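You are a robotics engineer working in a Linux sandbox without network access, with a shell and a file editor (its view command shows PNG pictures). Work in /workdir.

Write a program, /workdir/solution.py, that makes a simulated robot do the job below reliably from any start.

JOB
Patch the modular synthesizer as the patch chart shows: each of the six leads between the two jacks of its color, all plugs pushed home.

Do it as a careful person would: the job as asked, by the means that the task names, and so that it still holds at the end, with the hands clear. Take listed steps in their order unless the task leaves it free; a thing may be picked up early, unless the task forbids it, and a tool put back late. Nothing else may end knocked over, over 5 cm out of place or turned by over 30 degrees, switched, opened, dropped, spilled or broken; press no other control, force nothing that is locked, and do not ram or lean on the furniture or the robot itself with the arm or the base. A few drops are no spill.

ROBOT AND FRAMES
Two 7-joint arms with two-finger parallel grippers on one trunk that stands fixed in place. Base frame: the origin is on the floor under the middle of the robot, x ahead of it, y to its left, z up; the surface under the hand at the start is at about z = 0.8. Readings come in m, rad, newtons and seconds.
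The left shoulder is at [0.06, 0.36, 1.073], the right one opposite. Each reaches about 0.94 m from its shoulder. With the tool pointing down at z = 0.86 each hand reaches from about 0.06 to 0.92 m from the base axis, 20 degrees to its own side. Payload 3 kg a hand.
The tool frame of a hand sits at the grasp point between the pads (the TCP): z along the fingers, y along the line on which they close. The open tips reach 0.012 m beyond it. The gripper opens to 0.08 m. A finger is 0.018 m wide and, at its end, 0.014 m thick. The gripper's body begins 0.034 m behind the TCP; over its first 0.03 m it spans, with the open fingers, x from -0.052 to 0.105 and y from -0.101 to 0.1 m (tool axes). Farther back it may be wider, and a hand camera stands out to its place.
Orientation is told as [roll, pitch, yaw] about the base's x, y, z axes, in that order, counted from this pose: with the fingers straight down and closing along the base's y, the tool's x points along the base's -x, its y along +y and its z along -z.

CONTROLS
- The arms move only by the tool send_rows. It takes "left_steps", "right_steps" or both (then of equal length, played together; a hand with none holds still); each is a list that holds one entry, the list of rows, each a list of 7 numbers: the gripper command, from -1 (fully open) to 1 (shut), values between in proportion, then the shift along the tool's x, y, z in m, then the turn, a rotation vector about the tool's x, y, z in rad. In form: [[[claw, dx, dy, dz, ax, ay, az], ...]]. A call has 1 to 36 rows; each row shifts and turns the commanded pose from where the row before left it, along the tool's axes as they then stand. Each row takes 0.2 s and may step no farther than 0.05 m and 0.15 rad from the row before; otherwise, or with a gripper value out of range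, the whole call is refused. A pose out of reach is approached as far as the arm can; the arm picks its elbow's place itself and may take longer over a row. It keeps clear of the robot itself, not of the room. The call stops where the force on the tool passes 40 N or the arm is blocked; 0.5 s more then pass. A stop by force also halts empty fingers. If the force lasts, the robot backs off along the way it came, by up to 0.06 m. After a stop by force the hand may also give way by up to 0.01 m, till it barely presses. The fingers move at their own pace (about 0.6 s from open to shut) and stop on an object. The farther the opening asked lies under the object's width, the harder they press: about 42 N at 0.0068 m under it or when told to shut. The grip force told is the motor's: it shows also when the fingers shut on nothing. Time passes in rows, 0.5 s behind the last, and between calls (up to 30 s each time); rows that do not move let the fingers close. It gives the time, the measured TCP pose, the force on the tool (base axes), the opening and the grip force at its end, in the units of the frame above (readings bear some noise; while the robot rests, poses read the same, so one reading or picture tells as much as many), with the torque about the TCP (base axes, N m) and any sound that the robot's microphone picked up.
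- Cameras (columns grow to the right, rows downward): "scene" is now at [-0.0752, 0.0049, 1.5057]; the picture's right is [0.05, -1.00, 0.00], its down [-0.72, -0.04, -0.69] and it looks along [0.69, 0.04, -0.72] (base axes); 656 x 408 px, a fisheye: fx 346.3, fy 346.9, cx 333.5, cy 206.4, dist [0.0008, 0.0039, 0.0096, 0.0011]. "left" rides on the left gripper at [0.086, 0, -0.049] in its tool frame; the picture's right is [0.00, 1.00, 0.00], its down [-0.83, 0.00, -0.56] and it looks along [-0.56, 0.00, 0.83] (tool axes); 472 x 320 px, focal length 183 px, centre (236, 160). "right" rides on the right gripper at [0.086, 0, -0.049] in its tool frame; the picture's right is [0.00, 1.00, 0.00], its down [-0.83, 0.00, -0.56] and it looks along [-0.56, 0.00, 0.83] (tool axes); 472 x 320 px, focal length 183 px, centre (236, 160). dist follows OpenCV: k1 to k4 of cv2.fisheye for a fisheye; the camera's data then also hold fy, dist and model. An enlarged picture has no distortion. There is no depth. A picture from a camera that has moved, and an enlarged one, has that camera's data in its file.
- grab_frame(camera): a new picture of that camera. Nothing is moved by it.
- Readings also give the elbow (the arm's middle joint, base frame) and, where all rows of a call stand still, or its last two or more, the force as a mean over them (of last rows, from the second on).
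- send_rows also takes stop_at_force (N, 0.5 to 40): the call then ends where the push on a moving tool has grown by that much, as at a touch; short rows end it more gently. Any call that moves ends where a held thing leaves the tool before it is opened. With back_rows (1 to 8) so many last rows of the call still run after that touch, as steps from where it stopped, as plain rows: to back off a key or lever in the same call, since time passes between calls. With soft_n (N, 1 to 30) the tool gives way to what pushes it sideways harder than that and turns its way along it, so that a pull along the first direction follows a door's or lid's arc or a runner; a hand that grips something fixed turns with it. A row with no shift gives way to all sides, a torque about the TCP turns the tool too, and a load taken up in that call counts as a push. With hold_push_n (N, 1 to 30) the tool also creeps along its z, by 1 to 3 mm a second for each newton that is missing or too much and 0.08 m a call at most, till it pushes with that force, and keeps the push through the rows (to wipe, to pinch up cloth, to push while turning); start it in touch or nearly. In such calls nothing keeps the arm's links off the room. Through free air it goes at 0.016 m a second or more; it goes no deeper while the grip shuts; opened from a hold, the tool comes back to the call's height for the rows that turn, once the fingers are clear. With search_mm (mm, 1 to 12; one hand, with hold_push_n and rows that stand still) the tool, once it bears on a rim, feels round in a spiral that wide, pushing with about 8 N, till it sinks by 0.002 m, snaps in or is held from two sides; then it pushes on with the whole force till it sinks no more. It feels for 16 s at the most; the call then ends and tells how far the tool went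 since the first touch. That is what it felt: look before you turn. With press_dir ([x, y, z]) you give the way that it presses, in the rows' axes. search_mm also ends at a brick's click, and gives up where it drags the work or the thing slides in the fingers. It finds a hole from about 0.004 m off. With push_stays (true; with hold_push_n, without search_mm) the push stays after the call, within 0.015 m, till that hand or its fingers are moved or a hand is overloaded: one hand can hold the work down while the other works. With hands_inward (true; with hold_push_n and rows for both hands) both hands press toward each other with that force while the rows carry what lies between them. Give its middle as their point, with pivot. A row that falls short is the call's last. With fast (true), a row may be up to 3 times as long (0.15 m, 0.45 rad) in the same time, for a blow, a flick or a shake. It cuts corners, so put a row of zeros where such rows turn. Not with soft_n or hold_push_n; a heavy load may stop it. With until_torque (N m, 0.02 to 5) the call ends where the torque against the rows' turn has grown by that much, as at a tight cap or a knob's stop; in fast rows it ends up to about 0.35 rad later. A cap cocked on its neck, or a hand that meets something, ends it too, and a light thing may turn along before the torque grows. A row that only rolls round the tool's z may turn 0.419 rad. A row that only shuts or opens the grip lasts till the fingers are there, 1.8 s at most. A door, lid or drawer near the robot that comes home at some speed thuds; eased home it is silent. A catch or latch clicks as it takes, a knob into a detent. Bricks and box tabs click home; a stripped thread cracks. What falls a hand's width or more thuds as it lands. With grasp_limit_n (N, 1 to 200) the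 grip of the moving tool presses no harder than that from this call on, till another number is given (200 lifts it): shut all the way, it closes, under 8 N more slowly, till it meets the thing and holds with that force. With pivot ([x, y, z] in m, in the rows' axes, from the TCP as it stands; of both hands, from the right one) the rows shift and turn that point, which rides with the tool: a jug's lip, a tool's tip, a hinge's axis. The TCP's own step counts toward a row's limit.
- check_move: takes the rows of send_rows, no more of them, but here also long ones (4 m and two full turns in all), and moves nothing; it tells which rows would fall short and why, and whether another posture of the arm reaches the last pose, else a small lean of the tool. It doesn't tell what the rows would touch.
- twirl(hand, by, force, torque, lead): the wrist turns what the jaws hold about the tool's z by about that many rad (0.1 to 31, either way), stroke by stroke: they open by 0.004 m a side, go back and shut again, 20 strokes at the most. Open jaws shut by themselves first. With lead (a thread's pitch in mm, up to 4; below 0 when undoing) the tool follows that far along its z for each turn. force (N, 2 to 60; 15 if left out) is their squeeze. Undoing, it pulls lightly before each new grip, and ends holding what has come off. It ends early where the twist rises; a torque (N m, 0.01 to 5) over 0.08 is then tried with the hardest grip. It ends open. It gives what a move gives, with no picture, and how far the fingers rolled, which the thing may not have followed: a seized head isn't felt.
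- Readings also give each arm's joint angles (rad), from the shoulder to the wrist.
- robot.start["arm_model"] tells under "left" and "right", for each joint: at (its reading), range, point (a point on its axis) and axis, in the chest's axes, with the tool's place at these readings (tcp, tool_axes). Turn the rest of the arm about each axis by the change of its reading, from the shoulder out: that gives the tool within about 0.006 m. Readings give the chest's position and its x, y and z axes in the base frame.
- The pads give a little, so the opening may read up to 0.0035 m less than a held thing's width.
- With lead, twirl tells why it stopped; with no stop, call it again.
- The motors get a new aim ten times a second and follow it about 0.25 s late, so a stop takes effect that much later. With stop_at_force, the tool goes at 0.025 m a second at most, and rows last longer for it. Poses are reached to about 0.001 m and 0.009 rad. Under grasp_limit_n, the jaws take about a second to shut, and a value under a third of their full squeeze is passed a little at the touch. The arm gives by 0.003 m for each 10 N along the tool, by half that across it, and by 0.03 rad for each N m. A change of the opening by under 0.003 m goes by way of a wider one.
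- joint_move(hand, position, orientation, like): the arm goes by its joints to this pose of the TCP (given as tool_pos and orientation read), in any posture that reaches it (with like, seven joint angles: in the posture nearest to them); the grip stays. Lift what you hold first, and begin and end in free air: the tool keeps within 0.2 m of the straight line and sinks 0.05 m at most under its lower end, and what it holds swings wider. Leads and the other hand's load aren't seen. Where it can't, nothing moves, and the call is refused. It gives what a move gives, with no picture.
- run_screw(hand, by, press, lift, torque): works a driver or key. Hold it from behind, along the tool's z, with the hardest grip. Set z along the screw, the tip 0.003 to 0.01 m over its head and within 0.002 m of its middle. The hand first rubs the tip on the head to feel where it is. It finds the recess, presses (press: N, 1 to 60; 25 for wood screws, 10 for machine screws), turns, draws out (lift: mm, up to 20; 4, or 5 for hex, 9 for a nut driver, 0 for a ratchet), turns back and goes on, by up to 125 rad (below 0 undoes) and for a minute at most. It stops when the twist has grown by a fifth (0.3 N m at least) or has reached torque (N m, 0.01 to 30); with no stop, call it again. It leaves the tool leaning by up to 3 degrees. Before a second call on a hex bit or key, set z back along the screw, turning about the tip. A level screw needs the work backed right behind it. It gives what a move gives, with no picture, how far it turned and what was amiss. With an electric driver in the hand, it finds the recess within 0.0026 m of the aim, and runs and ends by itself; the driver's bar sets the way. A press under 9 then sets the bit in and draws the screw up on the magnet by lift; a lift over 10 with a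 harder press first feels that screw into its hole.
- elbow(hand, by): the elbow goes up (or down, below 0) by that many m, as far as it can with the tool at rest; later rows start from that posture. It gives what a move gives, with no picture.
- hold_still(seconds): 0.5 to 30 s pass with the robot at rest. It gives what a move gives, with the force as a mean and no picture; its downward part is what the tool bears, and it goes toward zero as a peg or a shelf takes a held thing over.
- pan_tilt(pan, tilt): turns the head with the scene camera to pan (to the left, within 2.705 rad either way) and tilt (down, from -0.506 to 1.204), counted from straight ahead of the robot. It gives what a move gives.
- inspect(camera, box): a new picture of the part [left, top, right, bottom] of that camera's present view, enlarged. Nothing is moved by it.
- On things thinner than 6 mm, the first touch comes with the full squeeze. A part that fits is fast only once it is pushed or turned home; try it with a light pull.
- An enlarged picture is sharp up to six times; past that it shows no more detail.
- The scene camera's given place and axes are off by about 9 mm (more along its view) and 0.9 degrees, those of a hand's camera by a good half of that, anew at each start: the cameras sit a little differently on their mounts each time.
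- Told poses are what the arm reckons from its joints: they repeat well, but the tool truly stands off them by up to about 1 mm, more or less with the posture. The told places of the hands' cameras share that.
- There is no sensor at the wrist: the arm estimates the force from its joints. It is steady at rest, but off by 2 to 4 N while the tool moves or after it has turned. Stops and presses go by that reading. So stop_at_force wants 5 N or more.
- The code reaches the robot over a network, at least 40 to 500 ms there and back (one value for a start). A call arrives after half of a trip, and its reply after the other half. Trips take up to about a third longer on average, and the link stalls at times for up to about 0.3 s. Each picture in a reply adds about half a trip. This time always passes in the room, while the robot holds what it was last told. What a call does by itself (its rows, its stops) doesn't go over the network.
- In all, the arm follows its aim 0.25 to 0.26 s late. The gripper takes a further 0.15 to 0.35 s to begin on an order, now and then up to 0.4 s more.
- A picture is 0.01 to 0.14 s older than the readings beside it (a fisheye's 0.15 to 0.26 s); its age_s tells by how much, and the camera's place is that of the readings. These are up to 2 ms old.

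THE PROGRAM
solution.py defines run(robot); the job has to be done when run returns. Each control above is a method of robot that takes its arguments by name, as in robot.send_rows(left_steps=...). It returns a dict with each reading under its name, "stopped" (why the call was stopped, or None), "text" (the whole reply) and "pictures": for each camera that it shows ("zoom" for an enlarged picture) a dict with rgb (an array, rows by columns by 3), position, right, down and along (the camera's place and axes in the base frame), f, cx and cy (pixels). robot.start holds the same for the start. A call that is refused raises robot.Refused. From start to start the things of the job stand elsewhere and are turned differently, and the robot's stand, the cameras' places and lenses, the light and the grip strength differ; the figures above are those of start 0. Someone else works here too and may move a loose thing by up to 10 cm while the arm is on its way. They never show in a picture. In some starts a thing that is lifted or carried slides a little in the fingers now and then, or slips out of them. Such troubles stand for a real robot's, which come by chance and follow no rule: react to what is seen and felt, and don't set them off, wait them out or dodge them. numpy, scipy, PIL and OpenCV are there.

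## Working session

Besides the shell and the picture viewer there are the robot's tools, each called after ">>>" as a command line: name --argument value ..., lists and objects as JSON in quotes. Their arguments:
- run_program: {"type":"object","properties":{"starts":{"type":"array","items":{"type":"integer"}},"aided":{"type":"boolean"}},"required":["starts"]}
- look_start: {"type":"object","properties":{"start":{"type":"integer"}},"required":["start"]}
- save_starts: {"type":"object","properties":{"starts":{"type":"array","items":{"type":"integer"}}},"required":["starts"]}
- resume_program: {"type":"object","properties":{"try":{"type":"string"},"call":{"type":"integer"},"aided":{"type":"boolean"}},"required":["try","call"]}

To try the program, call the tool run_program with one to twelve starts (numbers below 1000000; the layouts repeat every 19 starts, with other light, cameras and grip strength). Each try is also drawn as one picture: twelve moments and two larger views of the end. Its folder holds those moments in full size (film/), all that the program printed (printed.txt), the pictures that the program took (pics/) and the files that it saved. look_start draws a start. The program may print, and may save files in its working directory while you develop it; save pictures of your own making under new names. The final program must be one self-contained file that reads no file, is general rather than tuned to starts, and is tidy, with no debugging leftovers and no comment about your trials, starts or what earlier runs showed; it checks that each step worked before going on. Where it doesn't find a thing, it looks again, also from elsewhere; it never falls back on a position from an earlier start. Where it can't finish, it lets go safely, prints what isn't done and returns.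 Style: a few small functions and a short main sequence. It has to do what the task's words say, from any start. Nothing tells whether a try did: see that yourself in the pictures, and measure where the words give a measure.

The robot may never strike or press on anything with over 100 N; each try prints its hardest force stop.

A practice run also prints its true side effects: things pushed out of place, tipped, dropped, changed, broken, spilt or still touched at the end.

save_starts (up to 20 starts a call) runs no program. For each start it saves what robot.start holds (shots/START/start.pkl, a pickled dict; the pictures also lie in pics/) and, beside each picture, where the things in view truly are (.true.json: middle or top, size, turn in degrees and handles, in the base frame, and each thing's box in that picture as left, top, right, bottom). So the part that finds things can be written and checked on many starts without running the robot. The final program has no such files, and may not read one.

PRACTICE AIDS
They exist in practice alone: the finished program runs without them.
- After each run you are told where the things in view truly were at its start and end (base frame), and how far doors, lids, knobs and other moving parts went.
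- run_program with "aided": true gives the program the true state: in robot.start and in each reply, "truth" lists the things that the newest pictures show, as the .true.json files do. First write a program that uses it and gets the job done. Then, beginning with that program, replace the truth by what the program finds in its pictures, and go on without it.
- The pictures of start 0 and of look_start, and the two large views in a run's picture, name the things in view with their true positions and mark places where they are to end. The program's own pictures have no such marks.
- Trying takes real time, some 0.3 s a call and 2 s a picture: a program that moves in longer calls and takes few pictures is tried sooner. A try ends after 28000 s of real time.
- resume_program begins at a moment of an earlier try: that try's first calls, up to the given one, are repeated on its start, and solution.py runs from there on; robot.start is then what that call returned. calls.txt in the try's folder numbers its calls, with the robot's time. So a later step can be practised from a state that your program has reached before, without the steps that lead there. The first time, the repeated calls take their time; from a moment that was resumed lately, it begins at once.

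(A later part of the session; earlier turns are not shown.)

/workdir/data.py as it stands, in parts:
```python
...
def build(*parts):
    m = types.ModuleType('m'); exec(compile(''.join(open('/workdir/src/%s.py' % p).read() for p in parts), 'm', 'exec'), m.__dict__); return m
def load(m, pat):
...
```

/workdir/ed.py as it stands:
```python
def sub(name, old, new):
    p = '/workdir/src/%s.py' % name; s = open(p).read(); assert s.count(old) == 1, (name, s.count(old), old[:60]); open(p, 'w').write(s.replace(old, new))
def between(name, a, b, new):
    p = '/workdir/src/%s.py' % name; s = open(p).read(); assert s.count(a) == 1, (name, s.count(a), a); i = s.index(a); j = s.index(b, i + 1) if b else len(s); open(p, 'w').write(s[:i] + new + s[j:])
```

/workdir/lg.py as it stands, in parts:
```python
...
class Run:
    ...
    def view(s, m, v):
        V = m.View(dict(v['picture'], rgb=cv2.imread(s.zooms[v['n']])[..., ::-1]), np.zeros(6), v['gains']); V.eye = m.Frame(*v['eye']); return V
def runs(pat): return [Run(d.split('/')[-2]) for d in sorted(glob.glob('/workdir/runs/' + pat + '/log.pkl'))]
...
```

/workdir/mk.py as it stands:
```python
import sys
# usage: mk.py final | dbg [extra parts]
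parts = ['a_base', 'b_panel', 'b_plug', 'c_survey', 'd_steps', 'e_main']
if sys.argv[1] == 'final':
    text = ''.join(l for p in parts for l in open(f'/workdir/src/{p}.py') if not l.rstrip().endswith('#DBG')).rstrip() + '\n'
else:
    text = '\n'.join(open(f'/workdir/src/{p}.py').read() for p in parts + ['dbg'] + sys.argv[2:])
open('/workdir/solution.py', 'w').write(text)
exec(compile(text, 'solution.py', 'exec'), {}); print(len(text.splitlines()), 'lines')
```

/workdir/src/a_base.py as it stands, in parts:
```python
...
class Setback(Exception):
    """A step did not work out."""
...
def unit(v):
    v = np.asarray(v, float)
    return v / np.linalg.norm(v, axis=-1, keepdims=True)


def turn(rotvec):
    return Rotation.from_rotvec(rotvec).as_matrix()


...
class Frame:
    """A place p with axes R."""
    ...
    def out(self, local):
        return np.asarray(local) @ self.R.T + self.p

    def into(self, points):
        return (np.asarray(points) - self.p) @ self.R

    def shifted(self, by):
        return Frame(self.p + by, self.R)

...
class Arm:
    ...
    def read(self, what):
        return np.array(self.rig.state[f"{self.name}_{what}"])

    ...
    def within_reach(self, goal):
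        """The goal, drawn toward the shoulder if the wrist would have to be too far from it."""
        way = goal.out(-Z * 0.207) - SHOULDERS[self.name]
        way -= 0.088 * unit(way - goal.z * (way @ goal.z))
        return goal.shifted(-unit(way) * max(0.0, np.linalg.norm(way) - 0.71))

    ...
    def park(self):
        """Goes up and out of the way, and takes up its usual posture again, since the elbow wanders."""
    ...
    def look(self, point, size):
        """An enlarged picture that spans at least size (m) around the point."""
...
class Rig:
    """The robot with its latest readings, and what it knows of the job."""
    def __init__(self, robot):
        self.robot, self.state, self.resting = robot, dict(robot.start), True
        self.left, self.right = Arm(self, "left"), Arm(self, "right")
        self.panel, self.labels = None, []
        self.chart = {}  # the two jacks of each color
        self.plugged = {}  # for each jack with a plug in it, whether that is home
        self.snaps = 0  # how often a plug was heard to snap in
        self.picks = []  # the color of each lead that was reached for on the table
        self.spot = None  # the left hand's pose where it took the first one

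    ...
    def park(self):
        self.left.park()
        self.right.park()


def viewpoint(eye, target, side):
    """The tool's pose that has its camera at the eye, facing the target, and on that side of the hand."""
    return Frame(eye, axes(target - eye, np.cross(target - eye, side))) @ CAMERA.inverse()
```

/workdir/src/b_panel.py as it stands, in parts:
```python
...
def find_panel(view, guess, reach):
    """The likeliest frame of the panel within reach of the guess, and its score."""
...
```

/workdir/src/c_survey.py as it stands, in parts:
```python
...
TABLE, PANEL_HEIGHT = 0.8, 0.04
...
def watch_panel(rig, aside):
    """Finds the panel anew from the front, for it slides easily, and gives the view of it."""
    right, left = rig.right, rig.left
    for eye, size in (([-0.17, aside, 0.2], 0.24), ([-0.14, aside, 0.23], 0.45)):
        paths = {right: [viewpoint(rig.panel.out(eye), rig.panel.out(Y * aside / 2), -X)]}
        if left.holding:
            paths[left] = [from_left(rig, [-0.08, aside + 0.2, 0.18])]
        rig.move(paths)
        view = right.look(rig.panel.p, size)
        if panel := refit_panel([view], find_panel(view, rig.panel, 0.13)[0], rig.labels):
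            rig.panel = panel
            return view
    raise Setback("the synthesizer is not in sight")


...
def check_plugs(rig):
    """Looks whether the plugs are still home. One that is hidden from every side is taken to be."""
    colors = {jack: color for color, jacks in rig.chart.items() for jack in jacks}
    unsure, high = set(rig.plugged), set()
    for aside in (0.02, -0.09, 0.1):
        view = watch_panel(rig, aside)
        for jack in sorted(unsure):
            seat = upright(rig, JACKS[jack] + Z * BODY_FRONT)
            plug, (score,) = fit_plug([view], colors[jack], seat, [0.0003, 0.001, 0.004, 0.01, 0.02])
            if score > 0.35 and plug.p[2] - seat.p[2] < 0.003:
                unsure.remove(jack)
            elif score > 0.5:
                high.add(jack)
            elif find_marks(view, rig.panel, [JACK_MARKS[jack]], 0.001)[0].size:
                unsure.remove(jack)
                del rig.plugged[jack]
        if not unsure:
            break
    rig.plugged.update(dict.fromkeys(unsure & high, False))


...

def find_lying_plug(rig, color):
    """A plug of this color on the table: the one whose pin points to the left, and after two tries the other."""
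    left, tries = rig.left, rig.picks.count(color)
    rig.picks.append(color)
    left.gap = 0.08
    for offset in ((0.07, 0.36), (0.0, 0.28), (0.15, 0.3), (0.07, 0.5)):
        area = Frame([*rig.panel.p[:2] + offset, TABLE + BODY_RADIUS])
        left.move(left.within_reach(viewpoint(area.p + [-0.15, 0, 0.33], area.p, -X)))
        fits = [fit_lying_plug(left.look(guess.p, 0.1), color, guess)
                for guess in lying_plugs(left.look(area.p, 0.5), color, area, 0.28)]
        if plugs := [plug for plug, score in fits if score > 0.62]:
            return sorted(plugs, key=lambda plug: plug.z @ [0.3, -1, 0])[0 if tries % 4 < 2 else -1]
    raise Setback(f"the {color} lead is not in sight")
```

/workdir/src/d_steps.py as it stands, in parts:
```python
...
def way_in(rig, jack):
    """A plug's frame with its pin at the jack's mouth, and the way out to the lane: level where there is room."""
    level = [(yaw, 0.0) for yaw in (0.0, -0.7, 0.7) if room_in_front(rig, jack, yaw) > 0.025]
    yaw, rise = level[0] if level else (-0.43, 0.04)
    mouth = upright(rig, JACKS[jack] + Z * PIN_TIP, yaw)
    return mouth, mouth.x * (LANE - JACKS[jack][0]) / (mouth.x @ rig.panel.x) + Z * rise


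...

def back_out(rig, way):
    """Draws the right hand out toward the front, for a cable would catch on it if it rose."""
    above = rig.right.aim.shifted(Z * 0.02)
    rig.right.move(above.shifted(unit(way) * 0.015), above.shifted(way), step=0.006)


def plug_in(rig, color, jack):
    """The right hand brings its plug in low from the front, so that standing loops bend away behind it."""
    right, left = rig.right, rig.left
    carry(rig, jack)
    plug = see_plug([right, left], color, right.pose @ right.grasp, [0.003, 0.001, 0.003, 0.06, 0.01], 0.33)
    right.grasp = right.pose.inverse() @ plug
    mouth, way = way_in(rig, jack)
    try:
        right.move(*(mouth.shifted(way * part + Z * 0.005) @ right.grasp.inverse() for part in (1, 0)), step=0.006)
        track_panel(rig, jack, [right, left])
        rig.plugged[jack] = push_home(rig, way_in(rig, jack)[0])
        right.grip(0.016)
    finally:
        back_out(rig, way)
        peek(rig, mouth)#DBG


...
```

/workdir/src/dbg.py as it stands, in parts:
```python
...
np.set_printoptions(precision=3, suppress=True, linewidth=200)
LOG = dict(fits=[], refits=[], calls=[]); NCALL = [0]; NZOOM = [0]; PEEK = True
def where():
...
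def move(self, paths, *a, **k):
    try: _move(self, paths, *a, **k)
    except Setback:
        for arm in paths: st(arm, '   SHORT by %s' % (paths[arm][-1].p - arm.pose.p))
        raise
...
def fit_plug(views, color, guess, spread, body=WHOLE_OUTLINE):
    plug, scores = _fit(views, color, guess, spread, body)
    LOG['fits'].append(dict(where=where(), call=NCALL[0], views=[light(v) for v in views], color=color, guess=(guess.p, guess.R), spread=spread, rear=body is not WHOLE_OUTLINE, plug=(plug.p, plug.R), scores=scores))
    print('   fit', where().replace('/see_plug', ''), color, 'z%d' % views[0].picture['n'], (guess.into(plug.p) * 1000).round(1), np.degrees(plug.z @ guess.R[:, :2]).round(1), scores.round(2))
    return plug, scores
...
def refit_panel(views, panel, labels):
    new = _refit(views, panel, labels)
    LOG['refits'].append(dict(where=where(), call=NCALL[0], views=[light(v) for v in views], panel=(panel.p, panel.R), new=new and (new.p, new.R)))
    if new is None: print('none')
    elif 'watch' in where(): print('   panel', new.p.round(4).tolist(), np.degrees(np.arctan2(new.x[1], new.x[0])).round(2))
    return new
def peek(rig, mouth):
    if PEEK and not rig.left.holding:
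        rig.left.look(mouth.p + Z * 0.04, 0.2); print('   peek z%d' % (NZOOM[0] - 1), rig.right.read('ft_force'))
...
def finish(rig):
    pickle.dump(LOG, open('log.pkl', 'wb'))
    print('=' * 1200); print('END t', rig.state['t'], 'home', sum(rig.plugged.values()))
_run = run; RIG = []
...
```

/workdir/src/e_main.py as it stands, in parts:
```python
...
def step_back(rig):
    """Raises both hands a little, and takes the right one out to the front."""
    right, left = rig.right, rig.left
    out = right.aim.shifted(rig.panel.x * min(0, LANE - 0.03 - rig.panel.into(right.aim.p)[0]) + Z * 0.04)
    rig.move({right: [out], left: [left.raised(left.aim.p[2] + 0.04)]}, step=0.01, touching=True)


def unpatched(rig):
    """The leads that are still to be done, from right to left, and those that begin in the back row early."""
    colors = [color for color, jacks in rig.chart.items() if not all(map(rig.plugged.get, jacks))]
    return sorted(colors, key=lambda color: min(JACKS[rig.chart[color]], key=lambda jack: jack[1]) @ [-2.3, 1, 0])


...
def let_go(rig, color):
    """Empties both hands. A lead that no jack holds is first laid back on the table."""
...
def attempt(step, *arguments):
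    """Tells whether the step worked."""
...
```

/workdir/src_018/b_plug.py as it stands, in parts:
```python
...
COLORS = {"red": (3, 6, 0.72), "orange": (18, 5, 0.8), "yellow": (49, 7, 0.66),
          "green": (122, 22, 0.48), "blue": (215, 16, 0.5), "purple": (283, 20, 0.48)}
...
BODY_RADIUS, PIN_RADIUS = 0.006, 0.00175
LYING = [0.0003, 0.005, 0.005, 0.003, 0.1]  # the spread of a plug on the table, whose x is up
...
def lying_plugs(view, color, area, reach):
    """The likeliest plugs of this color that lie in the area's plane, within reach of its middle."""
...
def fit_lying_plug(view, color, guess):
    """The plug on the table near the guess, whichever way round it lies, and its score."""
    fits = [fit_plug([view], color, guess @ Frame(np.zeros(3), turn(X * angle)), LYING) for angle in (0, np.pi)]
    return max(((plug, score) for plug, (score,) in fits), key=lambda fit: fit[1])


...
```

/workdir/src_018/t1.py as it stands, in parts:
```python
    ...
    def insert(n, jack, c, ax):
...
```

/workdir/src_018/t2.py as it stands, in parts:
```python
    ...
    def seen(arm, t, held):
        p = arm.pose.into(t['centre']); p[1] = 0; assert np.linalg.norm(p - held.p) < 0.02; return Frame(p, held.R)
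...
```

View /workdir/my/a.png

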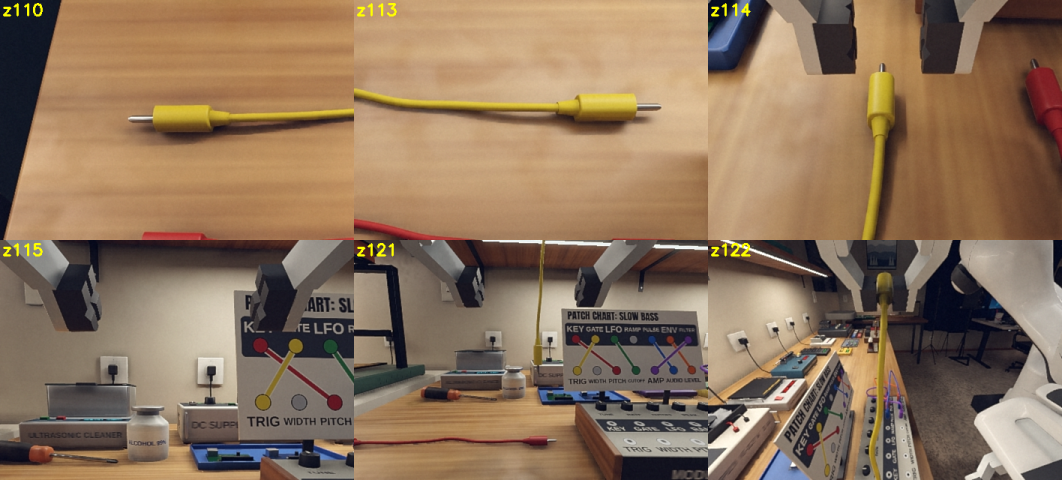

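```bash
cd /workdir && python - <<'E'
from ed import *
between('b_plug','def fit_lying_plug','def dot_pair','''def fit_lying_plug(view, color, guess):
    """The plug on the table near the guess, whichever way round it lies, and its score."""
    plug, (score,) = fit_plug([view], color, guess, LYING)
    flipped, (rival,) = fit_plug([view], color, plug @ Frame(-Z * 0.005, turn(X * np.pi)), LYING)
    return (plug, score) if score > rival else (flipped, rival)


''')
E
cat > my/fl.py <<'E'
import sys; sys.path.insert(0,'/workdir')
from lg import *
from data import build
from multiprocessing import Pool
m=build('a_base','b_panel','b_plug')
def job(name):
    r=Run(name); S=sorted(r.log['states']); out=[]; seen=set()
    for a,b in zip(S,S[1:]):
        F=[f for f in r.log['fits'] if a<f['call']<=b and 'fit_lying_plug' in f['where']][::2]
        if not F or F[0]['color'] in seen: continue
        seen.add(F[0]['color']); row=[]
        for f in F:
            v=r.view(m,f['views'][0]); g=m.Frame(*f['guess'])
            p,(s,)=m.fit_plug([v],f['color'],g,m.LYING); q,(t,)=m.fit_plug([v],f['color'],p@m.Frame(-m.Z*0.005,m.turn(m.X*np.pi)),m.LYING)
            if t>s: p,s,t=q,t,s
            row.append((p.p,p.z,s,t,np.linalg.norm(p.p-g.p)))
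        out.append((name,F[0]['color'],row))
    return out
if __name__=='__main__':
    with Pool() as P: R=sum(P.map(job,[r.name for r in runs(sys.argv[1])]),[])
    pickle.dump(R,open('/workdir/my/fl.pkl','wb'))
E
nproc; OMP_NUM_THREADS=1 timeout 550 python my/fl.py '01[789]*'; cat > my/fl2.py <<'E'
import pickle,json,glob,numpy as np
R=pickle.load(open('/workdir/my/fl.pkl','rb')); true=[];false=[];bad=0
for name,color,row in R:
    T=sum((json.load(open(f))['things'] for f in glob.glob('/workdir/shots/%d/pics/*.true.json'%(int(name.split('start')[1])%19))),[])
    mid=np.array([t['centre'] for t in T if t['name']==color+' patch lead'][0]); ok=False
    for p,z,s,t,d in row:
        sg=np.sign(p[1]-mid[1])
        if np.linalg.norm(p-mid-[0,sg*.14,0])<0.025 and z[1]*sg>0.9: true.append((s,s-t,name,color,sg,d)); ok|=sg>0 and s>0.62
        else: false.append((round(s,2),name,color,(p-mid).round(2).tolist(),z.round(1).tolist()))
    if not ok: print('missing',name,color)
print(len(R),len(true),len(false)); print([(round(t[0],2),)+t[2:5]+(round(t[5],3),) for t in sorted(true)[:6]]); print(np.sort([t[1] for t in true])[:10].round(2)); [print(f) for f in sorted(false)[-6:]]
E
python my/fl2.py | sed 's/np.float[0-9]*//g'
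```

```text
2
96 238 98
[((0.69), '018_start31', 'purple', (-1.0), (0.001)), ((0.74), '017_start21', 'purple', (1.0), (0.002)), ((0.75), '018_start31', 'blue', (-1.0), (0.01)), ((0.75), '018_start31', 'yellow', (-1.0), (0.002)), ((0.76), '019_start20', 'purple', (1.0), (0.001)), ((0.77), '018_start22', 'purple', (1.0), (0.003))]
[0.08 0.08 0.08 0.09 0.09 0.1  0.1  0.1  0.1  0.11]
((0.62), '018_start26', 'blue', [0.03, -0.22, 0.0], [0.1, 1.0, -0.0])
((0.63), '018_start26', 'orange', [0.26, 0.15, 0.0], [1.0, 0.2, -0.0])
((0.64), '017_start21', 'orange', [0.26, 0.15, 0.0], [1.0, 0.1, 0.0])
((0.64), '019_start24', 'blue', [0.13, -0.15, 0.0], [1.0, 0.0, -0.0])
((0.65), '017_start21', 'orange', [0.25, 0.15, 0.0], [1.0, 0.2, -0.0])
((0.67), '018_start22', 'blue', [0.13, -0.31, 0.0], [0.8, -0.5, -0.0])
```

```bash
cd /workdir && python lg.py c 021_start3 364 376 right; python - <<'E'
from lg import *
r=Run('021_start3')
for f in r.log['fits']:
    if 360<f['call']<376: print(f['call'],f['views'][0]['n'],f['plug'][0],f['plug'][1][:,2],f['scores'])
import pickle
R=pickle.load(open('/workdir/my/fl.pkl','rb'))
print(np.sort([max(s for p,z,s,t,d in row if z[1]>0.9)/max(s for p,z,s,t,d in row) for n,c,row in R])[:8])
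E
python lg.py z 021_start3 4 0.6 104-107
```

```text
364 537.8 catch/catch send_ r [ 0.636 -0.134  0.95 ] F[1.8, 0.7, -0.2] g0.0598 q[-0.9  0.8  1.4  2.2 -1.8  0.8  1.6]
368 540.6 catch/catch send_ r [ 0.639 -0.139  0.951] F[1.9, 1.4, 0.4] g0.0598 q[-0.9  0.9  1.4  2.2 -1.8  0.8  1.6]
372 545.6 catch/catch/take send_ r [ 0.682 -0.139  0.94 ] F[-1.0, -1.4, 0.0] g0.0598 q[-0.8  0.9  1.3  2.  -1.8  0.8  1.5]
373 547.2 catch/catch/take send_ r [ 0.682 -0.139  0.94 ] F[-1.3, -1.0, 0.3] g0.0 q[-0.8  0.9  1.3  2.  -1.8  0.8  1.5]
374 548.7 catch/catch/take send_ r [ 0.682 -0.139  0.94 ] F[-1.1, -1.1, -0.1] g0.0602 q[-0.8  0.9  1.3  2.  -1.8  0.8  1.5]
375 550.3 catch/catch/take send_ r [ 0.639 -0.14   0.95 ] F[0.6, 0.8, -0.4] g0.0602 q[-0.9  0.9  1.4  2.2 -1.8  0.8  1.6]
376 553.0 step_back send_ r [ 0.556 -0.137  0.99 ] F[-0.7, 0.5, -1.5] g0.0602 q[-1.2  0.7  1.6  2.4 -1.7  0.8  1.6]
362 102 [ 0.728 -0.134  0.928] [-0.185  0.209 -0.96 ] [0.439 0.759]
367 104 [ 0.684 -0.135  0.93 ] [-0.202  0.303 -0.931] [0.794 0.977]
371 106 [ 0.683 -0.135  0.93 ] [-0.209  0.302 -0.93 ] [0.813 0.995]
[0.883 0.895 0.924 0.932 0.948 0.949 0.952 0.955]
```

View /workdir/my/a.png

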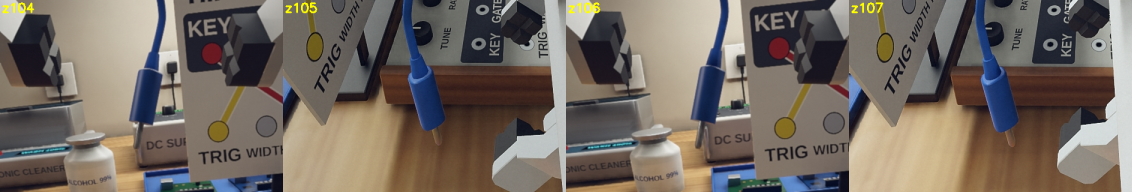

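```bash
cd /workdir && python - <<'E'
from lg import *
np.set_printoptions(precision=1)
for pat in ('01[789]*','02[01]*'):
    L=[]
    for r in runs(pat):
        C=[c for c in r.log['calls'] if 'right_ft_force' in c]
        for a,c in zip(C,C[1:]):
            if c['where'].endswith('back_out') and c['control']=='send_rows': L.append((round(np.linalg.norm(c['right_ft_force']),1),c['right_ft_force'],r.name,c['n']))
    A=np.array([l[1] for l in L]); print(pat,len(L),A.mean(0),A.std(0),A.min(0),A.max(0)); [print('  ',*l) for l in sorted(L)[-6:]]
E
```

```text
01[789]* 194 [ 0.7 -0.  -0.1] [1.1 1.1 1. ] [-1.8 -3.8 -2.7] [5.  2.6 2.5]
   3.9 [3.5, -0.8, 1.6] 018_start26 255
   4.1 [3.0, -2.1, -1.8] 018_start29 278
   4.2 [1.7, -3.8, 0.5] 019_start28 281
   4.4 [3.8, -1.1, -2.0] 018_start26 333
   4.7 [1.8, -3.8, 2.0] 018_start26 514
   5.5 [5.0, -2.4, -0.1] 018_start26 119
02[01]* 148 [ 1.4 -0.1 -0. ] [1.3 1.  1.2] [-1.8 -2.5 -5.2] [7.5 3.3 3. ]
   3.6 [3.5, 0.0, -0.8] 020_start1 1037
   3.6 [3.6, -0.4, -0.1] 020_start15 1068
   3.9 [1.9, 3.3, -0.6] 021_start1 889
   3.9 [3.7, -1.1, 0.2] 021_start15 1067
   4.3 [4.2, -0.2, 0.9] 021_start15 979
   9.1 [7.5, -0.6, -5.2] 021_start11 205
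```

```bash
cd /workdir && python - <<'E'
from ed import *
sub('a_base','''        self.picks = []  # the color of each lead that was reached for on the table
        self.spot = None  # the left hand's pose where it took the first one''','''        self.spot = None  # the left hand's pose where it took the first lead from the table''')
between('c_survey','def find_lying_plug',None,'''def find_lying_plug(rig, color):
    """A plug of this color on the table with room for the hand's camera, by preference one that points left."""
    left = rig.left
    left.gap = 0.08
    for offset in ((0.07, 0.36), (0.0, 0.28), (0.15, 0.3), (0.07, 0.5)):
        area = Frame([*rig.panel.p[:2] + offset, TABLE + BODY_RADIUS])
        left.move(left.within_reach(viewpoint(area.p + [-0.15, 0, 0.33], area.p, -X)))
        fits = [fit_lying_plug(left.look(guess.p, 0.1), color, guess)
                for guess in lying_plugs(left.look(area.p, 0.5), color, area, 0.28)]
        least = max([0.62] + [0.8 * score for _, score in fits])
        if plugs := [plug for plug, score in fits if score > least and rig.panel.into(plug.out(Z * 0.13))[1] > 0.22]:
            return max(plugs, key=lambda plug: plug.z @ [-0.3, 1, 0])
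    raise Setback(f"the {color} lead is not in sight")


''')
sub('c_survey','''        if panel := refit_panel([view], find_panel(view, rig.panel, 0.13)[0], rig.labels):
            rig.panel = panel
            return view
''','''        for guess in (find_panel(view, rig.panel, 0.13)[0], rig.panel):
            if panel := refit_panel([view], guess, rig.labels):
                rig.panel = panel
                return view
''')
between('d_steps','def back_out','def plug_in','''def back_out(rig, way):
    """Draws the right hand out toward the front, or upward if a loop has caught round a finger."""
    right, above = rig.right, rig.right.aim.shifted(Z * 0.02)
    right.move(above.shifted(unit(way) * 0.015), above.shifted(way), step=0.006)
    if np.linalg.norm(right.read("ft_force")) > 7:
        right.move(above, above.shifted(Z * 0.08), above.shifted(Z * 0.08 + way), step=0.006)


''')
E
cat src/t2.py | head -40; sed -n '200,207p' runs/021_start11/calls.txt | cut -c1-150
```

```text
def run(robot):
    rig = Rig(robot); L, R = rig.left, rig.right
    panel = rig.panel = survey(rig); U, V = panel.x, panel.y
    b = lambda k: panel.out(JACKS[k - 1]); f = lambda k: panel.out(JACKS[k + 6])
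    leads = [('purple', b(7), f(5)), ('orange', f(7), b(6)), ('green', f(6), b(5)), ('yellow', b(2), f(1)), ('red', f(3), b(1))]
    def lean(th): return axes(-Z * np.cos(th) + U * np.sin(th), -U)
    def hpose(g): return axes(-V * np.cos(g) - Z * np.sin(g), V * np.sin(g) - Z * np.cos(g))
    DOWN = axes(-Z, -U); HP = hpose(np.radians(45))
    def over(jack, held, du, h): return Frame(jack + U * du + Z * (h + 0.0245), DOWN) @ held.inverse()
    def seen(arm, t, held):
        p = arm.pose.into(t['centre']); p[1] = 0; assert np.linalg.norm(p - held.p) < 0.02; return Frame(p, held.R)
    def insert(n, tag, jack, held):
        R.move(over(jack, held, 0, 0.008), step=0.005, stop_at_force=12); st(R, 'hover'); st(L)
        held = seen(R, shot(tag, n, R.pose @ held, 0.07, R, L), held)
        R.move(over(jack, held, 0, 0.002)); R.move(over(jack, held, 0, -0.008), step=0.002, stop_at_force=8)
        depth = lambda: (jack - (R.pose @ held).out(Z * 0.0245))[2]
        if depth() < 0.004:
            rig.call('send_rows', right_steps=[[[1] + [0] * 6] * 3], hold_push_n=14, search_mm=4, press_dir=held.z.tolist()); R.aim = R.pose
        R.move(R.aim.shifted(-Z * (0.022 - (jack - (R.aim @ held).out(Z * 0.0245))[2])), step=0.003); st(R, 'push %.4f' % depth())
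        R.move(R.aim.shifted(Z * 0.007)); R.grip(0.017)
    for n, jack, back in leads:
        print('=====', n)
        L.gap = 0.0175; R.gap = 0.06
        mid = np.array([0.68, panel.p[1] + 0.36, 0.8])
        rig.move({L: [viewpoint(mid + [-0.1, 0, 0.32], mid, -X)], R: [viewpoint(panel.out([-0.14, -0.03, 0.3]), panel.p, -X)]})
        dump(n + '_over', view=(L.look(mid, 0.5).picture, L.mount), truth=rig.state['truth'], panel=(panel.p, panel.R))
        dump(n + '_panel', view=(R.look(panel.p, 0.3).picture, R.mount), panel=(panel.p, panel.R))
        for attempt in range(3):
            B, A = sorted([np.array(t['centre']) for t in rig.state['truth'] if t['name'] == n + ' plug'], key=lambda p: p[1])
            a = unit(A - B); plug = Frame(A, axes(a, Z))
            g = Frame(A + a * 0.009 + Z * 0.0068, axes(-Z, a))
            L.move(g.shifted(Z * 0.2), g.shifted(Z * 0.05))
            t = shot('table', n, plug, 0.1, L)
            if np.linalg.norm(t['centre'] - A) < 0.002: break
        L.move(g, step=0.01); L.grip(0); st(L, 'picked'); inH = g.inverse() @ plug
        station = panel.out([0.02, 0.22, 0.09])
        Hs = Frame(station + V * 0.09 + Z * 0.2, HP)
        rig.move({L: [g.shifted([0, -0.03, 0.12]), g.shifted([0, -0.12, 0.3]), Hs], R: [R.aim, R.aim.shifted([-0.1, 0, 0]), Frame(station - U * 0.13 - V * 0.02 + Z * 0.02, lean(np.radians(45)))]}); st(L, 'station'); st(R)
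        t = shot('hang0', n, Frame(station, DOWN), 0.14, R, L)
        R.move(Frame(t['centre'] - U * 0.05, lean(np.radians(45))))
200 368.7 s inspect
201 371.5 s send_rows
202 373.4 s send_rows
203 374.7 s send_rows
204 376.7 s send_rows
205 379.9 s send_rows
206 381.4 s hold_still
207 381.8 s inspect
```

```bash
cd /workdir && python - <<'E'
from lg import *
s=Run('021_start11').log['states'][189]
open('src/t4.py','w').write('SNAP = %r\n'%s+'''
def restore(robot):
    robot.start['pictures'] = {h: robot.grab_frame(camera=h)['pictures'][h] for h in ('left', 'right')}
    rig = Rig(robot); F = lambda f: f and Frame(*f)
    rig.panel, rig.chart, rig.plugged, rig.spot = F(SNAP['panel']), SNAP['chart'], SNAP['plugged'], F(SNAP['spot'])
    for arm in (rig.left, rig.right):
        a = SNAP['arms'][arm.name]; arm.bias, arm.mount, arm.gains = (np.array(a[k]) for k in ('bias', 'mount', 'gains')); arm.aim = arm.pose; arm.grasp = F(a['grasp']); arm.gap = a['gap']
    return rig
def run(robot):
    rig = restore(robot); rig.right.gap = 0.016; rig.plugged[11] = True
    mouth, way = way_in(rig, 11)
    back_out(rig, way); peek(rig, mouth); step_back(rig); peek(rig, mouth); rig.right.park(); peek(rig, mouth); finish(rig)
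''')
E
python mk.py dbg t4
```

```text
1063 lines
```

>>> resume_program --try "021_start11" --call 204 --aided true

```text
start 11: the program ran to its end; ended at 400 s after 13 calls; force stops 0; side effects: none; picture: runs/022_start11/film.png
truly, at the start (base frame, m): green patch lead middle [0.599, 0.003, 0.803]; green plug middle [0.597, 0.143, 0.806], turned 179.0 degrees; green plug middle [0.59, -0.136, 0.806], turned 179.0 degrees; orange patch lead middle [0.631, 0.012, 0.803]; orange plug middle [0.628, 0.151, 0.806], turned 179.0 degrees; orange plug middle [0.624, -0.128, 0.806], turned 179.0 degrees; red patch lead middle [0.665, 0.025, 0.803]; red plug middle [0.663, 0.164, 0.806], turned 179.0 degrees; red plug middle [0.657, -0.115, 0.806], turned 179.0 degrees; purple patch lead middle [0.707, -0.006, 0.803]; purple plug middle [0.703, 0.133, 0.806], turned 180.0 degrees; purple plug middle [0.702, -0.146, 0.806], turned 180.0 degrees; yellow patch lead middle [0.754, 0.044, 0.803]; yellow plug middle [0.753, 0.183, 0.806], turned 179.0 degrees; yellow plug middle [0.746, -0.096, 0.806], turned 179.0 degrees; blue patch lead middle [0.803, 0.065, 0.803]
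truly, at the end (base frame, m): green patch lead middle [0.599, 0.003, 0.803]; green plug middle [0.59, -0.136, 0.806], turned 179.0 degrees; orange patch lead middle [0.631, 0.012, 0.803]; orange plug middle [0.624, -0.128, 0.806], turned 179.0 degrees; red patch lead middle [0.665, 0.025, 0.803]; red plug middle [0.657, -0.115, 0.806], turned 179.0 degrees; purple patch lead middle [0.628, -0.38, 0.904]; purple plug middle [0.622, -0.44, 0.851], turned 179.0 degrees; purple plug middle [0.584, -0.365, 0.852], turned 179.0 degrees; yellow patch lead middle [0.754, 0.044, 0.803]; yellow plug middle [0.746, -0.096, 0.806], turned 179.0 degrees; blue patch lead middle [0.803, 0.065, 0.803]; blue plug middle [0.784, -0.073, 0.806], turned 174.0 degrees; modular synthesizer middle [0.63, -0.329, 0.825], turned -92.0 degrees; patch chart middle [0.771, -0.316, 0.909], turned -92.0 degrees; circuit board middle [0.864, -0.278, 0.81], turned -87.0 degrees
   peek z0 [0.4 0.  0.5]
   peek z1 [-0.5 -0.1 -0.7]
   peek z2 [ 1.   1.  -0.8]
================================================================================================================================================================================================================================================================================================================================================================================================================================================================================================================================================================================================================================================================================================================================================================================================================================================================================================================================================================================================================================================================================================================================================================================================================================================
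END t 399.5 home 2
```

```bash
cd /workdir && python - <<'E'
from ed import *
between('e_main','def run(robot):',None,'''def run(robot):
    rig, tried = Rig(robot), []
    surveyed = any(attempt(survey, rig) for _ in range(3))
    while surveyed and any(attempt(check_plugs, rig) for _ in range(2)):
        colors = [color for color in unpatched(rig) if tried.count(color) < 3]
        if not colors:
            break
        tried.append(colors[0])
        attempt(patch, rig, colors[0])
        let_go(rig, colors[0])
    rig.park()
    if undone := unpatched(rig) if surveyed else COLORS:
        print("Not done: these leads are not patched:", ", ".join(undone))
''')
sub('c_survey','''    unsure, high = set(rig.plugged), set()
''','''    unsure, high = set(rig.plugged), set()
    rig.park()
''')
sub('dbg','PEEK = True','PEEK = False')
sub('dbg',"print('=' * 1200)","print('=' * 2600)")
E
python mk.py dbg && python my/fake.py 0.62 -0.2 | grep "FAULT\|Error\|END\|Not done\|line"| cut -c1-200
```

```text
1046 lines
END t 678.7 home 12
```

>>> run_program --starts '[106,109,110,112,115,124,130,145,154,158,171,184]'

```text
start 106: the program ran to its end; ended at 971 s after 520 calls; force stops 0; side effects: none; picture: runs/023_start106/film.png
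truly, at the start (base frame, m): green patch lead middle [0.599, 0.003, 0.803]; green plug middle [0.597, 0.143, 0.806], turned 179.0 degrees; green plug middle [0.59, -0.136, 0.806], turned 179.0 degrees; orange patch lead middle [0.631, 0.012, 0.803]; orange plug middle [0.628, 0.151, 0.806], turned 179.0 degrees; orange plug middle [0.624, -0.128, 0.806], turned 179.0 degrees; red patch lead middle [0.665, 0.025, 0.803]; red plug middle [0.663, 0.164, 0.806], turned 179.0 degrees; red plug middle [0.657, -0.115, 0.806], turned 179.0 degrees; purple patch lead middle [0.707, -0.006, 0.803]; purple plug middle [0.703, 0.133, 0.806], turned 180.0 degrees; purple plug middle [0.702, -0.146, 0.806], turned 180.0 degrees; yellow patch lead middle [0.754, 0.044, 0.803]; yellow plug middle [0.753, 0.183, 0.806], turned 179.0 degrees; yellow plug middle [0.746, -0.096, 0.806], turned 179.0 degrees; blue patch lead middle [0.803, 0.065, 0.803]
truly, at the end (base frame, m): green patch lead middle [0.64, -0.334, 0.911]; green plug middle [0.637, -0.291, 0.851], turned -176.0 degrees; green plug middle [0.598, -0.329, 0.851], turned -178.0 degrees; orange patch lead middle [0.641, -0.444, 0.913]; orange plug middle [0.639, -0.402, 0.851], turned -179.0 degrees; orange plug middle [0.6, -0.44, 0.851], turned -174.0 degrees; red patch lead middle [0.614, -0.265, 0.926]; red plug middle [0.635, -0.217, 0.851], turned 142.0 degrees; red plug middle [0.597, -0.292, 0.851], turned -171.0 degrees; purple patch lead middle [0.647, -0.401, 0.912]; purple plug middle [0.598, -0.366, 0.851], turned -177.0 degrees; purple plug middle [0.64, -0.439, 0.851], turned -174.0 degrees; yellow patch lead middle [0.642, -0.238, 0.913]; yellow plug middle [0.594, -0.218, 0.851], turned -180.0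 degrees; yellow plug middle [0.636, -0.254, 0.851], turned -174.0 degrees; blue patch lead middle [0.625, -0.41, 0.919]
=======================================================================================================================================================================================================================================================================================================================================================================================================================================================================================================================================================================================================================================================================================================================================================================================================================================================================================================================================================================================================================================================================================================================================================================================================================================================================================================================================================================================================================================================================================================================================================================================================================================================================================================================================================================================================================================================================================================================================================================================================================================================================================================================================================================================================================================================================================================================================================================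========================================================================================================================================================================================================
END t 970.5 home 12

start 109: the program ran to its end; ended at 882 s after 518 calls; force stops 0; side effects: none; picture: runs/023_start109/film.png
truly, at the start (base frame, m): green patch lead middle [0.64, 0.016, 0.803]; green plug middle [0.635, 0.155, 0.806], turned -180.0 degrees; green plug middle [0.635, -0.124, 0.806], turned -180.0 degrees; orange patch lead middle [0.686, 0.03, 0.803]; orange plug middle [0.668, 0.168, 0.806], turned -175.0 degrees; orange plug middle [0.693, -0.11, 0.806], turned -175.0 degrees; red patch lead middle [0.718, 0.043, 0.803]; red plug middle [0.7, 0.182, 0.806], turned -175.0 degrees; red plug middle [0.726, -0.096, 0.806], turned -175.0 degrees; purple patch lead middle [0.765, 0.041, 0.803]; purple plug middle [0.762, 0.18, 0.806], turned 179.0 degrees; purple plug middle [0.758, -0.099, 0.806], turned 179.0 degrees; yellow patch lead middle [0.798, 0.027, 0.803]; yellow plug middle [0.792, 0.166, 0.806], turned -179.0 degrees; yellow plug middle [0.795, -0.113, 0.806], turned -179.0 degrees; blue patch lead middle [0.846, 0.058, 0.803]
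truly, at the end (base frame, m): green patch lead middle [0.692, -0.319, 0.913]; green plug middle [0.69, -0.278, 0.851], turned 177.0 degrees; green plug middle [0.649, -0.314, 0.851], turned -172.0 degrees; orange patch lead middle [0.688, -0.432, 0.911]; orange plug middle [0.687, -0.389, 0.851], turned 179.0 degrees; orange plug middle [0.646, -0.425, 0.851], turned -177.0 degrees; red patch lead middle [0.669, -0.251, 0.926]; red plug middle [0.692, -0.204, 0.851], turned 139.0 degrees; red plug middle [0.65, -0.277, 0.85], turned -174.0 degrees; purple patch lead middle [0.699, -0.386, 0.907]; purple plug middle [0.648, -0.351, 0.851], turned 177.0 degrees; purple plug middle [0.687, -0.426, 0.851], turned -172.0 degrees; yellow patch lead middle [0.699, -0.228, 0.915]; yellow plug middle [0.652, -0.203, 0.851], turned 179.0 degrees; yellow plug middle [0.691, -0.241, 0.851], turned -178.0 degrees; blue patch lead middle [0.672, -0.394, 0.92]
===========================================================================================================================================================================================================================================================================================================================================================================================================================================================================================================================================================================================================================================================================================================================================================================================================================================================================================================================================================================================================================================================================================================================================================================================================================================================================================================================================================================================================================================================================================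====================================================================================================================================================================================================================================================================================================================================================================================================================================================================================================================================================================================================================================================================================================================================================================================================================================================================================================================================================================================================================================================================================
END t 881.7 home 12

start 110: the program ran to its end; ended at 749 s after 518 calls; force stops 0; side effects: none; picture: runs/023_start110/film.png
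truly, at the start (base frame, m): green patch lead middle [0.546, 0.117, 0.803]; green plug middle [0.553, 0.256, 0.806], turned 175.0 degrees; green plug middle [0.528, -0.022, 0.806], turned 175.0 degrees; orange patch lead middle [0.593, 0.113, 0.803]; orange plug middle [0.584, 0.252, 0.806], turned -178.0 degrees; orange plug middle [0.592, -0.027, 0.806], turned -178.0 degrees; red patch lead middle [0.631, 0.08, 0.803]; red plug middle [0.63, 0.22, 0.806], turned 178.0 degrees; red plug middle [0.622, -0.059, 0.806], turned 178.0 degrees; purple patch lead middle [0.671, 0.07, 0.803]; purple plug middle [0.664, 0.21, 0.806], turned -179.0 degrees; purple plug middle [0.668, -0.069, 0.806], turned -179.0 degrees; yellow patch lead middle [0.701, 0.085, 0.803]; yellow plug middle [0.696, 0.224, 0.806], turned 180.0 degrees; yellow plug middle [0.696, -0.055, 0.806], turned 180.0 degrees; blue patch lead middle [0.763, 0.106, 0.803]
truly, at the end (base frame, m): green patch lead middle [0.599, -0.269, 0.911]; green plug middle [0.599, -0.227, 0.851], turned 176.0 degrees; green plug middle [0.557, -0.261, 0.851], turned -178.0 degrees; orange patch lead middle [0.592, -0.38, 0.911]; orange plug middle [0.592, -0.338, 0.851], turned -179.0 degrees; orange plug middle [0.55, -0.372, 0.851], turned 175.0 degrees; red patch lead middle [0.579, -0.198, 0.927]; red plug middle [0.603, -0.153, 0.851], turned 137.0 degrees; red plug middle [0.559, -0.225, 0.851], turned -179.0 degrees; purple patch lead middle [0.599, -0.337, 0.911]; purple plug middle [0.554, -0.298, 0.851], turned 179.0 degrees; purple plug middle [0.59, -0.375, 0.851], turned -175.0 degrees; yellow patch lead middle [0.607, -0.179, 0.917]; yellow plug middle [0.563, -0.151, 0.851], turned 179.0 degrees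; yellow plug middle [0.601, -0.19, 0.851], turned -179.0 degrees; blue patch lead middle [0.577, -0.341, 0.922]
===============================================================================================================================================================================================================================================================================================================================================================================================================================================================================================================================================================================================================================================================================================================================================================================================================================================================================================================================================================================================================================================================================================================================================================================================================================================================================================================================================================================================================================================================================================================================================================================================================================================================================================================================================================================================================================================================================================================================================================================================================================================================================================================================================================================================================================================================================================================================================================================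================================================================================================================================================================================================
END t 748.8 home 12

start 112: the program ran to its end; ended at 752 s after 519 calls; force stops 0; side effects: none; picture: runs/023_start112/film.png
truly, at the start (base frame, m): green patch lead middle [0.653, 0.015, 0.803]; green plug middle [0.649, 0.155, 0.806], turned 180.0 degrees; green plug middle [0.647, -0.124, 0.806], turned 180.0 degrees; orange patch lead middle [0.69, -0.049, 0.803]; orange plug middle [0.68, 0.09, 0.806], turned -178.0 degrees; orange plug middle [0.689, -0.189, 0.806], turned -178.0 degrees; red patch lead middle [0.725, -0.03, 0.803]; red plug middle [0.715, 0.109, 0.806], turned -178.0 degrees; red plug middle [0.726, -0.169, 0.806], turned -178.0 degrees; purple patch lead middle [0.765, -0.012, 0.803]; purple plug middle [0.763, 0.128, 0.806], turned 179.0 degrees; purple plug middle [0.756, -0.151, 0.806], turned 179.0 degrees; yellow patch lead middle [0.801, -0.015, 0.803]; yellow plug middle [0.796, 0.124, 0.806], turned -180.0 degrees; yellow plug middle [0.796, -0.154, 0.806], turned 180.0 degrees; blue patch lead middle [0.837, -0.021, 0.803]
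truly, at the end (base frame, m): green patch lead middle [0.695, -0.398, 0.914]; green plug middle [0.696, -0.357, 0.851], turned 179.0 degrees; green plug middle [0.654, -0.392, 0.851], turned 179.0 degrees; orange patch lead middle [0.692, -0.509, 0.913]; orange plug middle [0.692, -0.467, 0.851], turned 178.0 degrees; orange plug middle [0.65, -0.503, 0.851], turned -174.0 degrees; red patch lead middle [0.675, -0.329, 0.927]; red plug middle [0.698, -0.283, 0.851], turned 138.0 degrees; red plug middle [0.656, -0.355, 0.851], turned -175.0 degrees; purple patch lead middle [0.699, -0.467, 0.913]; purple plug middle [0.653, -0.429, 0.851], turned 180.0 degrees; purple plug middle [0.69, -0.505, 0.851], turned 180.0 degrees; yellow patch lead middle [0.702, -0.309, 0.918]; yellow plug middle [0.658, -0.281, 0.851], turned -180.0 degrees; yellow plug middle [0.697, -0.32, 0.851], turned -180.0 degrees; blue patch lead middle [0.673, -0.469, 0.923]
===========================================================================================================================================================================================================================================================================================================================================================================================================================================================================================================================================================================================================================================================================================================================================================================================================================================================================================================================================================================================================================================================================================================================================================================================================================================================================================================================================================================================================================================================================================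====================================================================================================================================================================================================================================================================================================================================================================================================================================================================================================================================================================================================================================================================================================================================================================================================================================================================================================================================================================================================================================================================================
END t 751.7 home 12

start 115: the program ran to its end; ended at 750 s after 519 calls; force stops 0; side effects: none; picture: runs/023_start115/film.png
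truly, at the start (base frame, m): green patch lead middle [0.56, 0.13, 0.803]; green plug middle [0.553, 0.269, 0.806], turned -179.0 degrees; green plug middle [0.556, -0.01, 0.806], turned -179.0 degrees; orange patch lead middle [0.597, 0.154, 0.803]; orange plug middle [0.594, 0.294, 0.806], turned 179.0 degrees; orange plug middle [0.59, 0.015, 0.806], turned 179.0 degrees; red patch lead middle [0.636, 0.115, 0.803]; red plug middle [0.631, 0.254, 0.806], turned 180.0 degrees; red plug middle [0.631, -0.025, 0.806], turned 180.0 degrees; purple patch lead middle [0.665, 0.129, 0.803]; purple plug middle [0.66, 0.268, 0.806], turned 180.0 degrees; purple plug middle [0.66, -0.011, 0.806], turned 180.0 degrees; yellow patch lead middle [0.705, 0.156, 0.803]; yellow plug middle [0.699, 0.295, 0.806], turned -180.0 degrees; yellow plug middle [0.7, 0.016, 0.806], turned -180.0 degrees; blue patch lead middle [0.738, 0.121, 0.803]
truly, at the end (base frame, m): green patch lead middle [0.609, -0.239, 0.91]; green plug middle [0.607, -0.196, 0.851], turned 178.0 degrees; green plug middle [0.566, -0.233, 0.851], turned -176.0 degrees; orange patch lead middle [0.608, -0.351, 0.909]; orange plug middle [0.606, -0.307, 0.851], turned -180.0 degrees; orange plug middle [0.566, -0.344, 0.851], turned -179.0 degrees; red patch lead middle [0.585, -0.169, 0.926]; red plug middle [0.607, -0.122, 0.851], turned 138.0 degrees; red plug middle [0.566, -0.196, 0.851], turned -177.0 degrees; purple patch lead middle [0.616, -0.304, 0.908]; purple plug middle [0.566, -0.27, 0.851], turned -177.0 degrees; purple plug middle [0.606, -0.344, 0.851], turned -178.0 degrees; yellow patch lead middle [0.614, -0.146, 0.915]; yellow plug middle [0.567, -0.122, 0.851], turned 177.0 degrees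; yellow plug middle [0.607, -0.159, 0.851], turned -172.0 degrees; blue patch lead middle [0.593, -0.306, 0.925]
==============================================================================================================================================================================================================================================================================================================================================================================================================================================================================================================================================================================================================================================================================================================================================================================================================================================================================================================================================================================================================================================================================================================================================================================================================================================================================================================================================================================================================================================================================================================================================================================================================================================================================================================================================================================================================================================================================================================================================================================================================================================================================================================================================================================================================================================================================================================================================================================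=================================================================================================================================================================================================
END t 750.3 home 12

start 124: the program ran to its end; ended at 824 s after 522 calls; force stops 0; side effects: none; picture: runs/023_start124/film.png
truly, at the start (base frame, m): green patch lead middle [0.607, 0.146, 0.803]; green plug middle [0.609, 0.285, 0.806], turned 177.0 degrees; green plug middle [0.596, 0.007, 0.806], turned 177.0 degrees; orange patch lead middle [0.651, 0.117, 0.803]; orange plug middle [0.646, 0.257, 0.806], turned -180.0 degrees; orange plug middle [0.647, -0.022, 0.806], turned -180.0 degrees; red patch lead middle [0.682, 0.164, 0.803]; red plug middle [0.674, 0.303, 0.806], turned -179.0 degrees; red plug middle [0.68, 0.024, 0.806], turned -179.0 degrees; purple patch lead middle [0.715, 0.129, 0.803]; purple plug middle [0.71, 0.268, 0.806], turned -180.0 degrees; purple plug middle [0.71, -0.01, 0.806], turned 180.0 degrees; yellow patch lead middle [0.751, 0.125, 0.803]; yellow plug middle [0.749, 0.265, 0.806], turned 179.0 degrees; yellow plug middle [0.742, -0.014, 0.806], turned 179.0 degrees; blue patch lead middle [0.782, 0.113, 0.803]
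truly, at the end (base frame, m): green patch lead middle [0.638, -0.255, 0.915]; green plug middle [0.639, -0.214, 0.851], turned 179.0 degrees; green plug middle [0.598, -0.25, 0.851], turned -180.0 degrees; orange patch lead middle [0.635, -0.368, 0.911]; orange plug middle [0.635, -0.325, 0.851], turned 178.0 degrees; orange plug middle [0.593, -0.361, 0.851], turned -178.0 degrees; red patch lead middle [0.618, -0.188, 0.926]; red plug middle [0.643, -0.14, 0.851], turned 137.0 degrees; red plug middle [0.599, -0.213, 0.851], turned -175.0 degrees; purple patch lead middle [0.642, -0.325, 0.912]; purple plug middle [0.596, -0.287, 0.851], turned -178.0 degrees; purple plug middle [0.633, -0.362, 0.851], turned 177.0 degrees; yellow patch lead middle [0.648, -0.168, 0.915]; yellow plug middle [0.602, -0.139, 0.851], turned 178.0 degrees; yellow plug middle [0.641, -0.178, 0.851], turned -180.0 degrees; blue patch lead middle [0.618, -0.329, 0.922]
=========================================================================================================================================================================================================================================================================================================================================================================================================================================================================================================================================================================================================================================================================================================================================================================================================================================================================================================================================================================================================================================================================================================================================================================================================================================================================================================================================================================================================================================================================================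======================================================================================================================================================================================================================================================================================================================================================================================================================================================================================================================================================================================================================================================================================================================================================================================================================================================================================================================================================================================================================================================================================
END t 823.4 home 12

start 130: the program ran to its end; ended at 828 s after 518 calls; force stops 0; side effects: none; picture: runs/023_start130/film.png
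truly, at the start (base frame, m): green patch lead middle [0.658, 0.064, 0.803]; green plug middle [0.653, 0.204, 0.806], turned 180.0 degrees; green plug middle [0.653, -0.075, 0.806], turned 180.0 degrees; orange patch lead middle [0.693, 0.054, 0.803]; orange plug middle [0.691, 0.194, 0.806], turned 179.0 degrees; orange plug middle [0.685, -0.085, 0.806], turned 179.0 degrees; red patch lead middle [0.729, 0.029, 0.803]; red plug middle [0.726, 0.168, 0.806], turned 179.0 degrees; red plug middle [0.722, -0.111, 0.806], turned 179.0 degrees; purple patch lead middle [0.761, 0.057, 0.803]; purple plug middle [0.758, 0.197, 0.806], turned 179.0 degrees; purple plug middle [0.754, -0.082, 0.806], turned 179.0 degrees; yellow patch lead middle [0.792, -0.013, 0.803]; yellow plug middle [0.788, 0.126, 0.806], turned 180.0 degrees; yellow plug middle [0.786, -0.153, 0.806], turned 179.0 degrees; blue patch lead middle [0.836, 0.046, 0.803]
truly, at the end (base frame, m): green patch lead middle [0.702, -0.347, 0.912]; green plug middle [0.705, -0.305, 0.851], turned 174.0 degrees; green plug middle [0.661, -0.338, 0.851], turned 178.0 degrees; orange patch lead middle [0.69, -0.457, 0.912]; orange plug middle [0.693, -0.415, 0.851], turned 178.0 degrees; orange plug middle [0.649, -0.448, 0.851], turned 176.0 degrees; red patch lead middle [0.686, -0.276, 0.926]; red plug middle [0.713, -0.232, 0.851], turned 134.0 degrees; red plug middle [0.665, -0.301, 0.851], turned 176.0 degrees; purple patch lead middle [0.699, -0.416, 0.914]; purple plug middle [0.657, -0.374, 0.851], turned 173.0 degrees; purple plug middle [0.689, -0.452, 0.851], turned 179.0 degrees; yellow patch lead middle [0.716, -0.258, 0.917]; yellow plug middle [0.673, -0.227, 0.851], turned 179.0 degrees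; yellow plug middle [0.709, -0.269, 0.851], turned 173.0 degrees; blue patch lead middle [0.675, -0.413, 0.925]
===============================================================================================================================================================================================================================================================================================================================================================================================================================================================================================================================================================================================================================================================================================================================================================================================================================================================================================================================================================================================================================================================================================================================================================================================================================================================================================================================================================================================================================================================================================================================================================================================================================================================================================================================================================================================================================================================================================================================================================================================================================================================================================================================================================================================================================================================================================================================================================================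================================================================================================================================================================================================
END t 828.2 home 12

start 145: the program ran to its end; ended at 796 s after 518 calls; force stops 0; side effects: none; picture: runs/023_start145/film.png
truly, at the start (base frame, m): green patch lead middle [0.546, 0.153, 0.803]; green plug middle [0.546, 0.293, 0.806], turned 178.0 degrees; green plug middle [0.536, 0.014, 0.806], turned 178.0 degrees; orange patch lead middle [0.585, 0.12, 0.803]; orange plug middle [0.58, 0.259, 0.806], turned -180.0 degrees; orange plug middle [0.58, -0.02, 0.806], turned -180.0 degrees; red patch lead middle [0.622, 0.115, 0.803]; red plug middle [0.618, 0.254, 0.806], turned 179.0 degrees; red plug middle [0.615, -0.025, 0.806], turned 179.0 degrees; purple patch lead middle [0.666, 0.143, 0.803]; purple plug middle [0.663, 0.282, 0.806], turned 179.0 degrees; purple plug middle [0.658, 0.003, 0.806], turned 179.0 degrees; yellow patch lead middle [0.701, 0.161, 0.803]; yellow plug middle [0.697, 0.3, 0.806], turned 179.0 degrees; yellow plug middle [0.694, 0.021, 0.806], turned 179.0 degrees; blue patch lead middle [0.743, 0.132, 0.803]
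truly, at the end (base frame, m): green patch lead middle [0.599, -0.24, 0.913]; green plug middle [0.596, -0.199, 0.851], turned -178.0 degrees; green plug middle [0.557, -0.237, 0.851], turned -178.0 degrees; orange patch lead middle [0.6, -0.352, 0.913]; orange plug middle [0.598, -0.31, 0.851], turned -178.0 degrees; orange plug middle [0.558, -0.348, 0.851], turned 175.0 degrees; red patch lead middle [0.574, -0.17, 0.927]; red plug middle [0.596, -0.125, 0.851], turned 144.0 degrees; red plug middle [0.556, -0.2, 0.851], turned -176.0 degrees; purple patch lead middle [0.603, -0.31, 0.913]; purple plug middle [0.557, -0.274, 0.851], turned -173.0 degrees; purple plug middle [0.598, -0.347, 0.851], turned -180.0 degrees; yellow patch lead middle [0.601, -0.149, 0.918]; yellow plug middle [0.555, -0.126, 0.851], turned -173.0 degrees; yellow plug middle [0.596, -0.162, 0.851], turned 179.0 degrees; blue patch lead middle [0.582, -0.315, 0.921]
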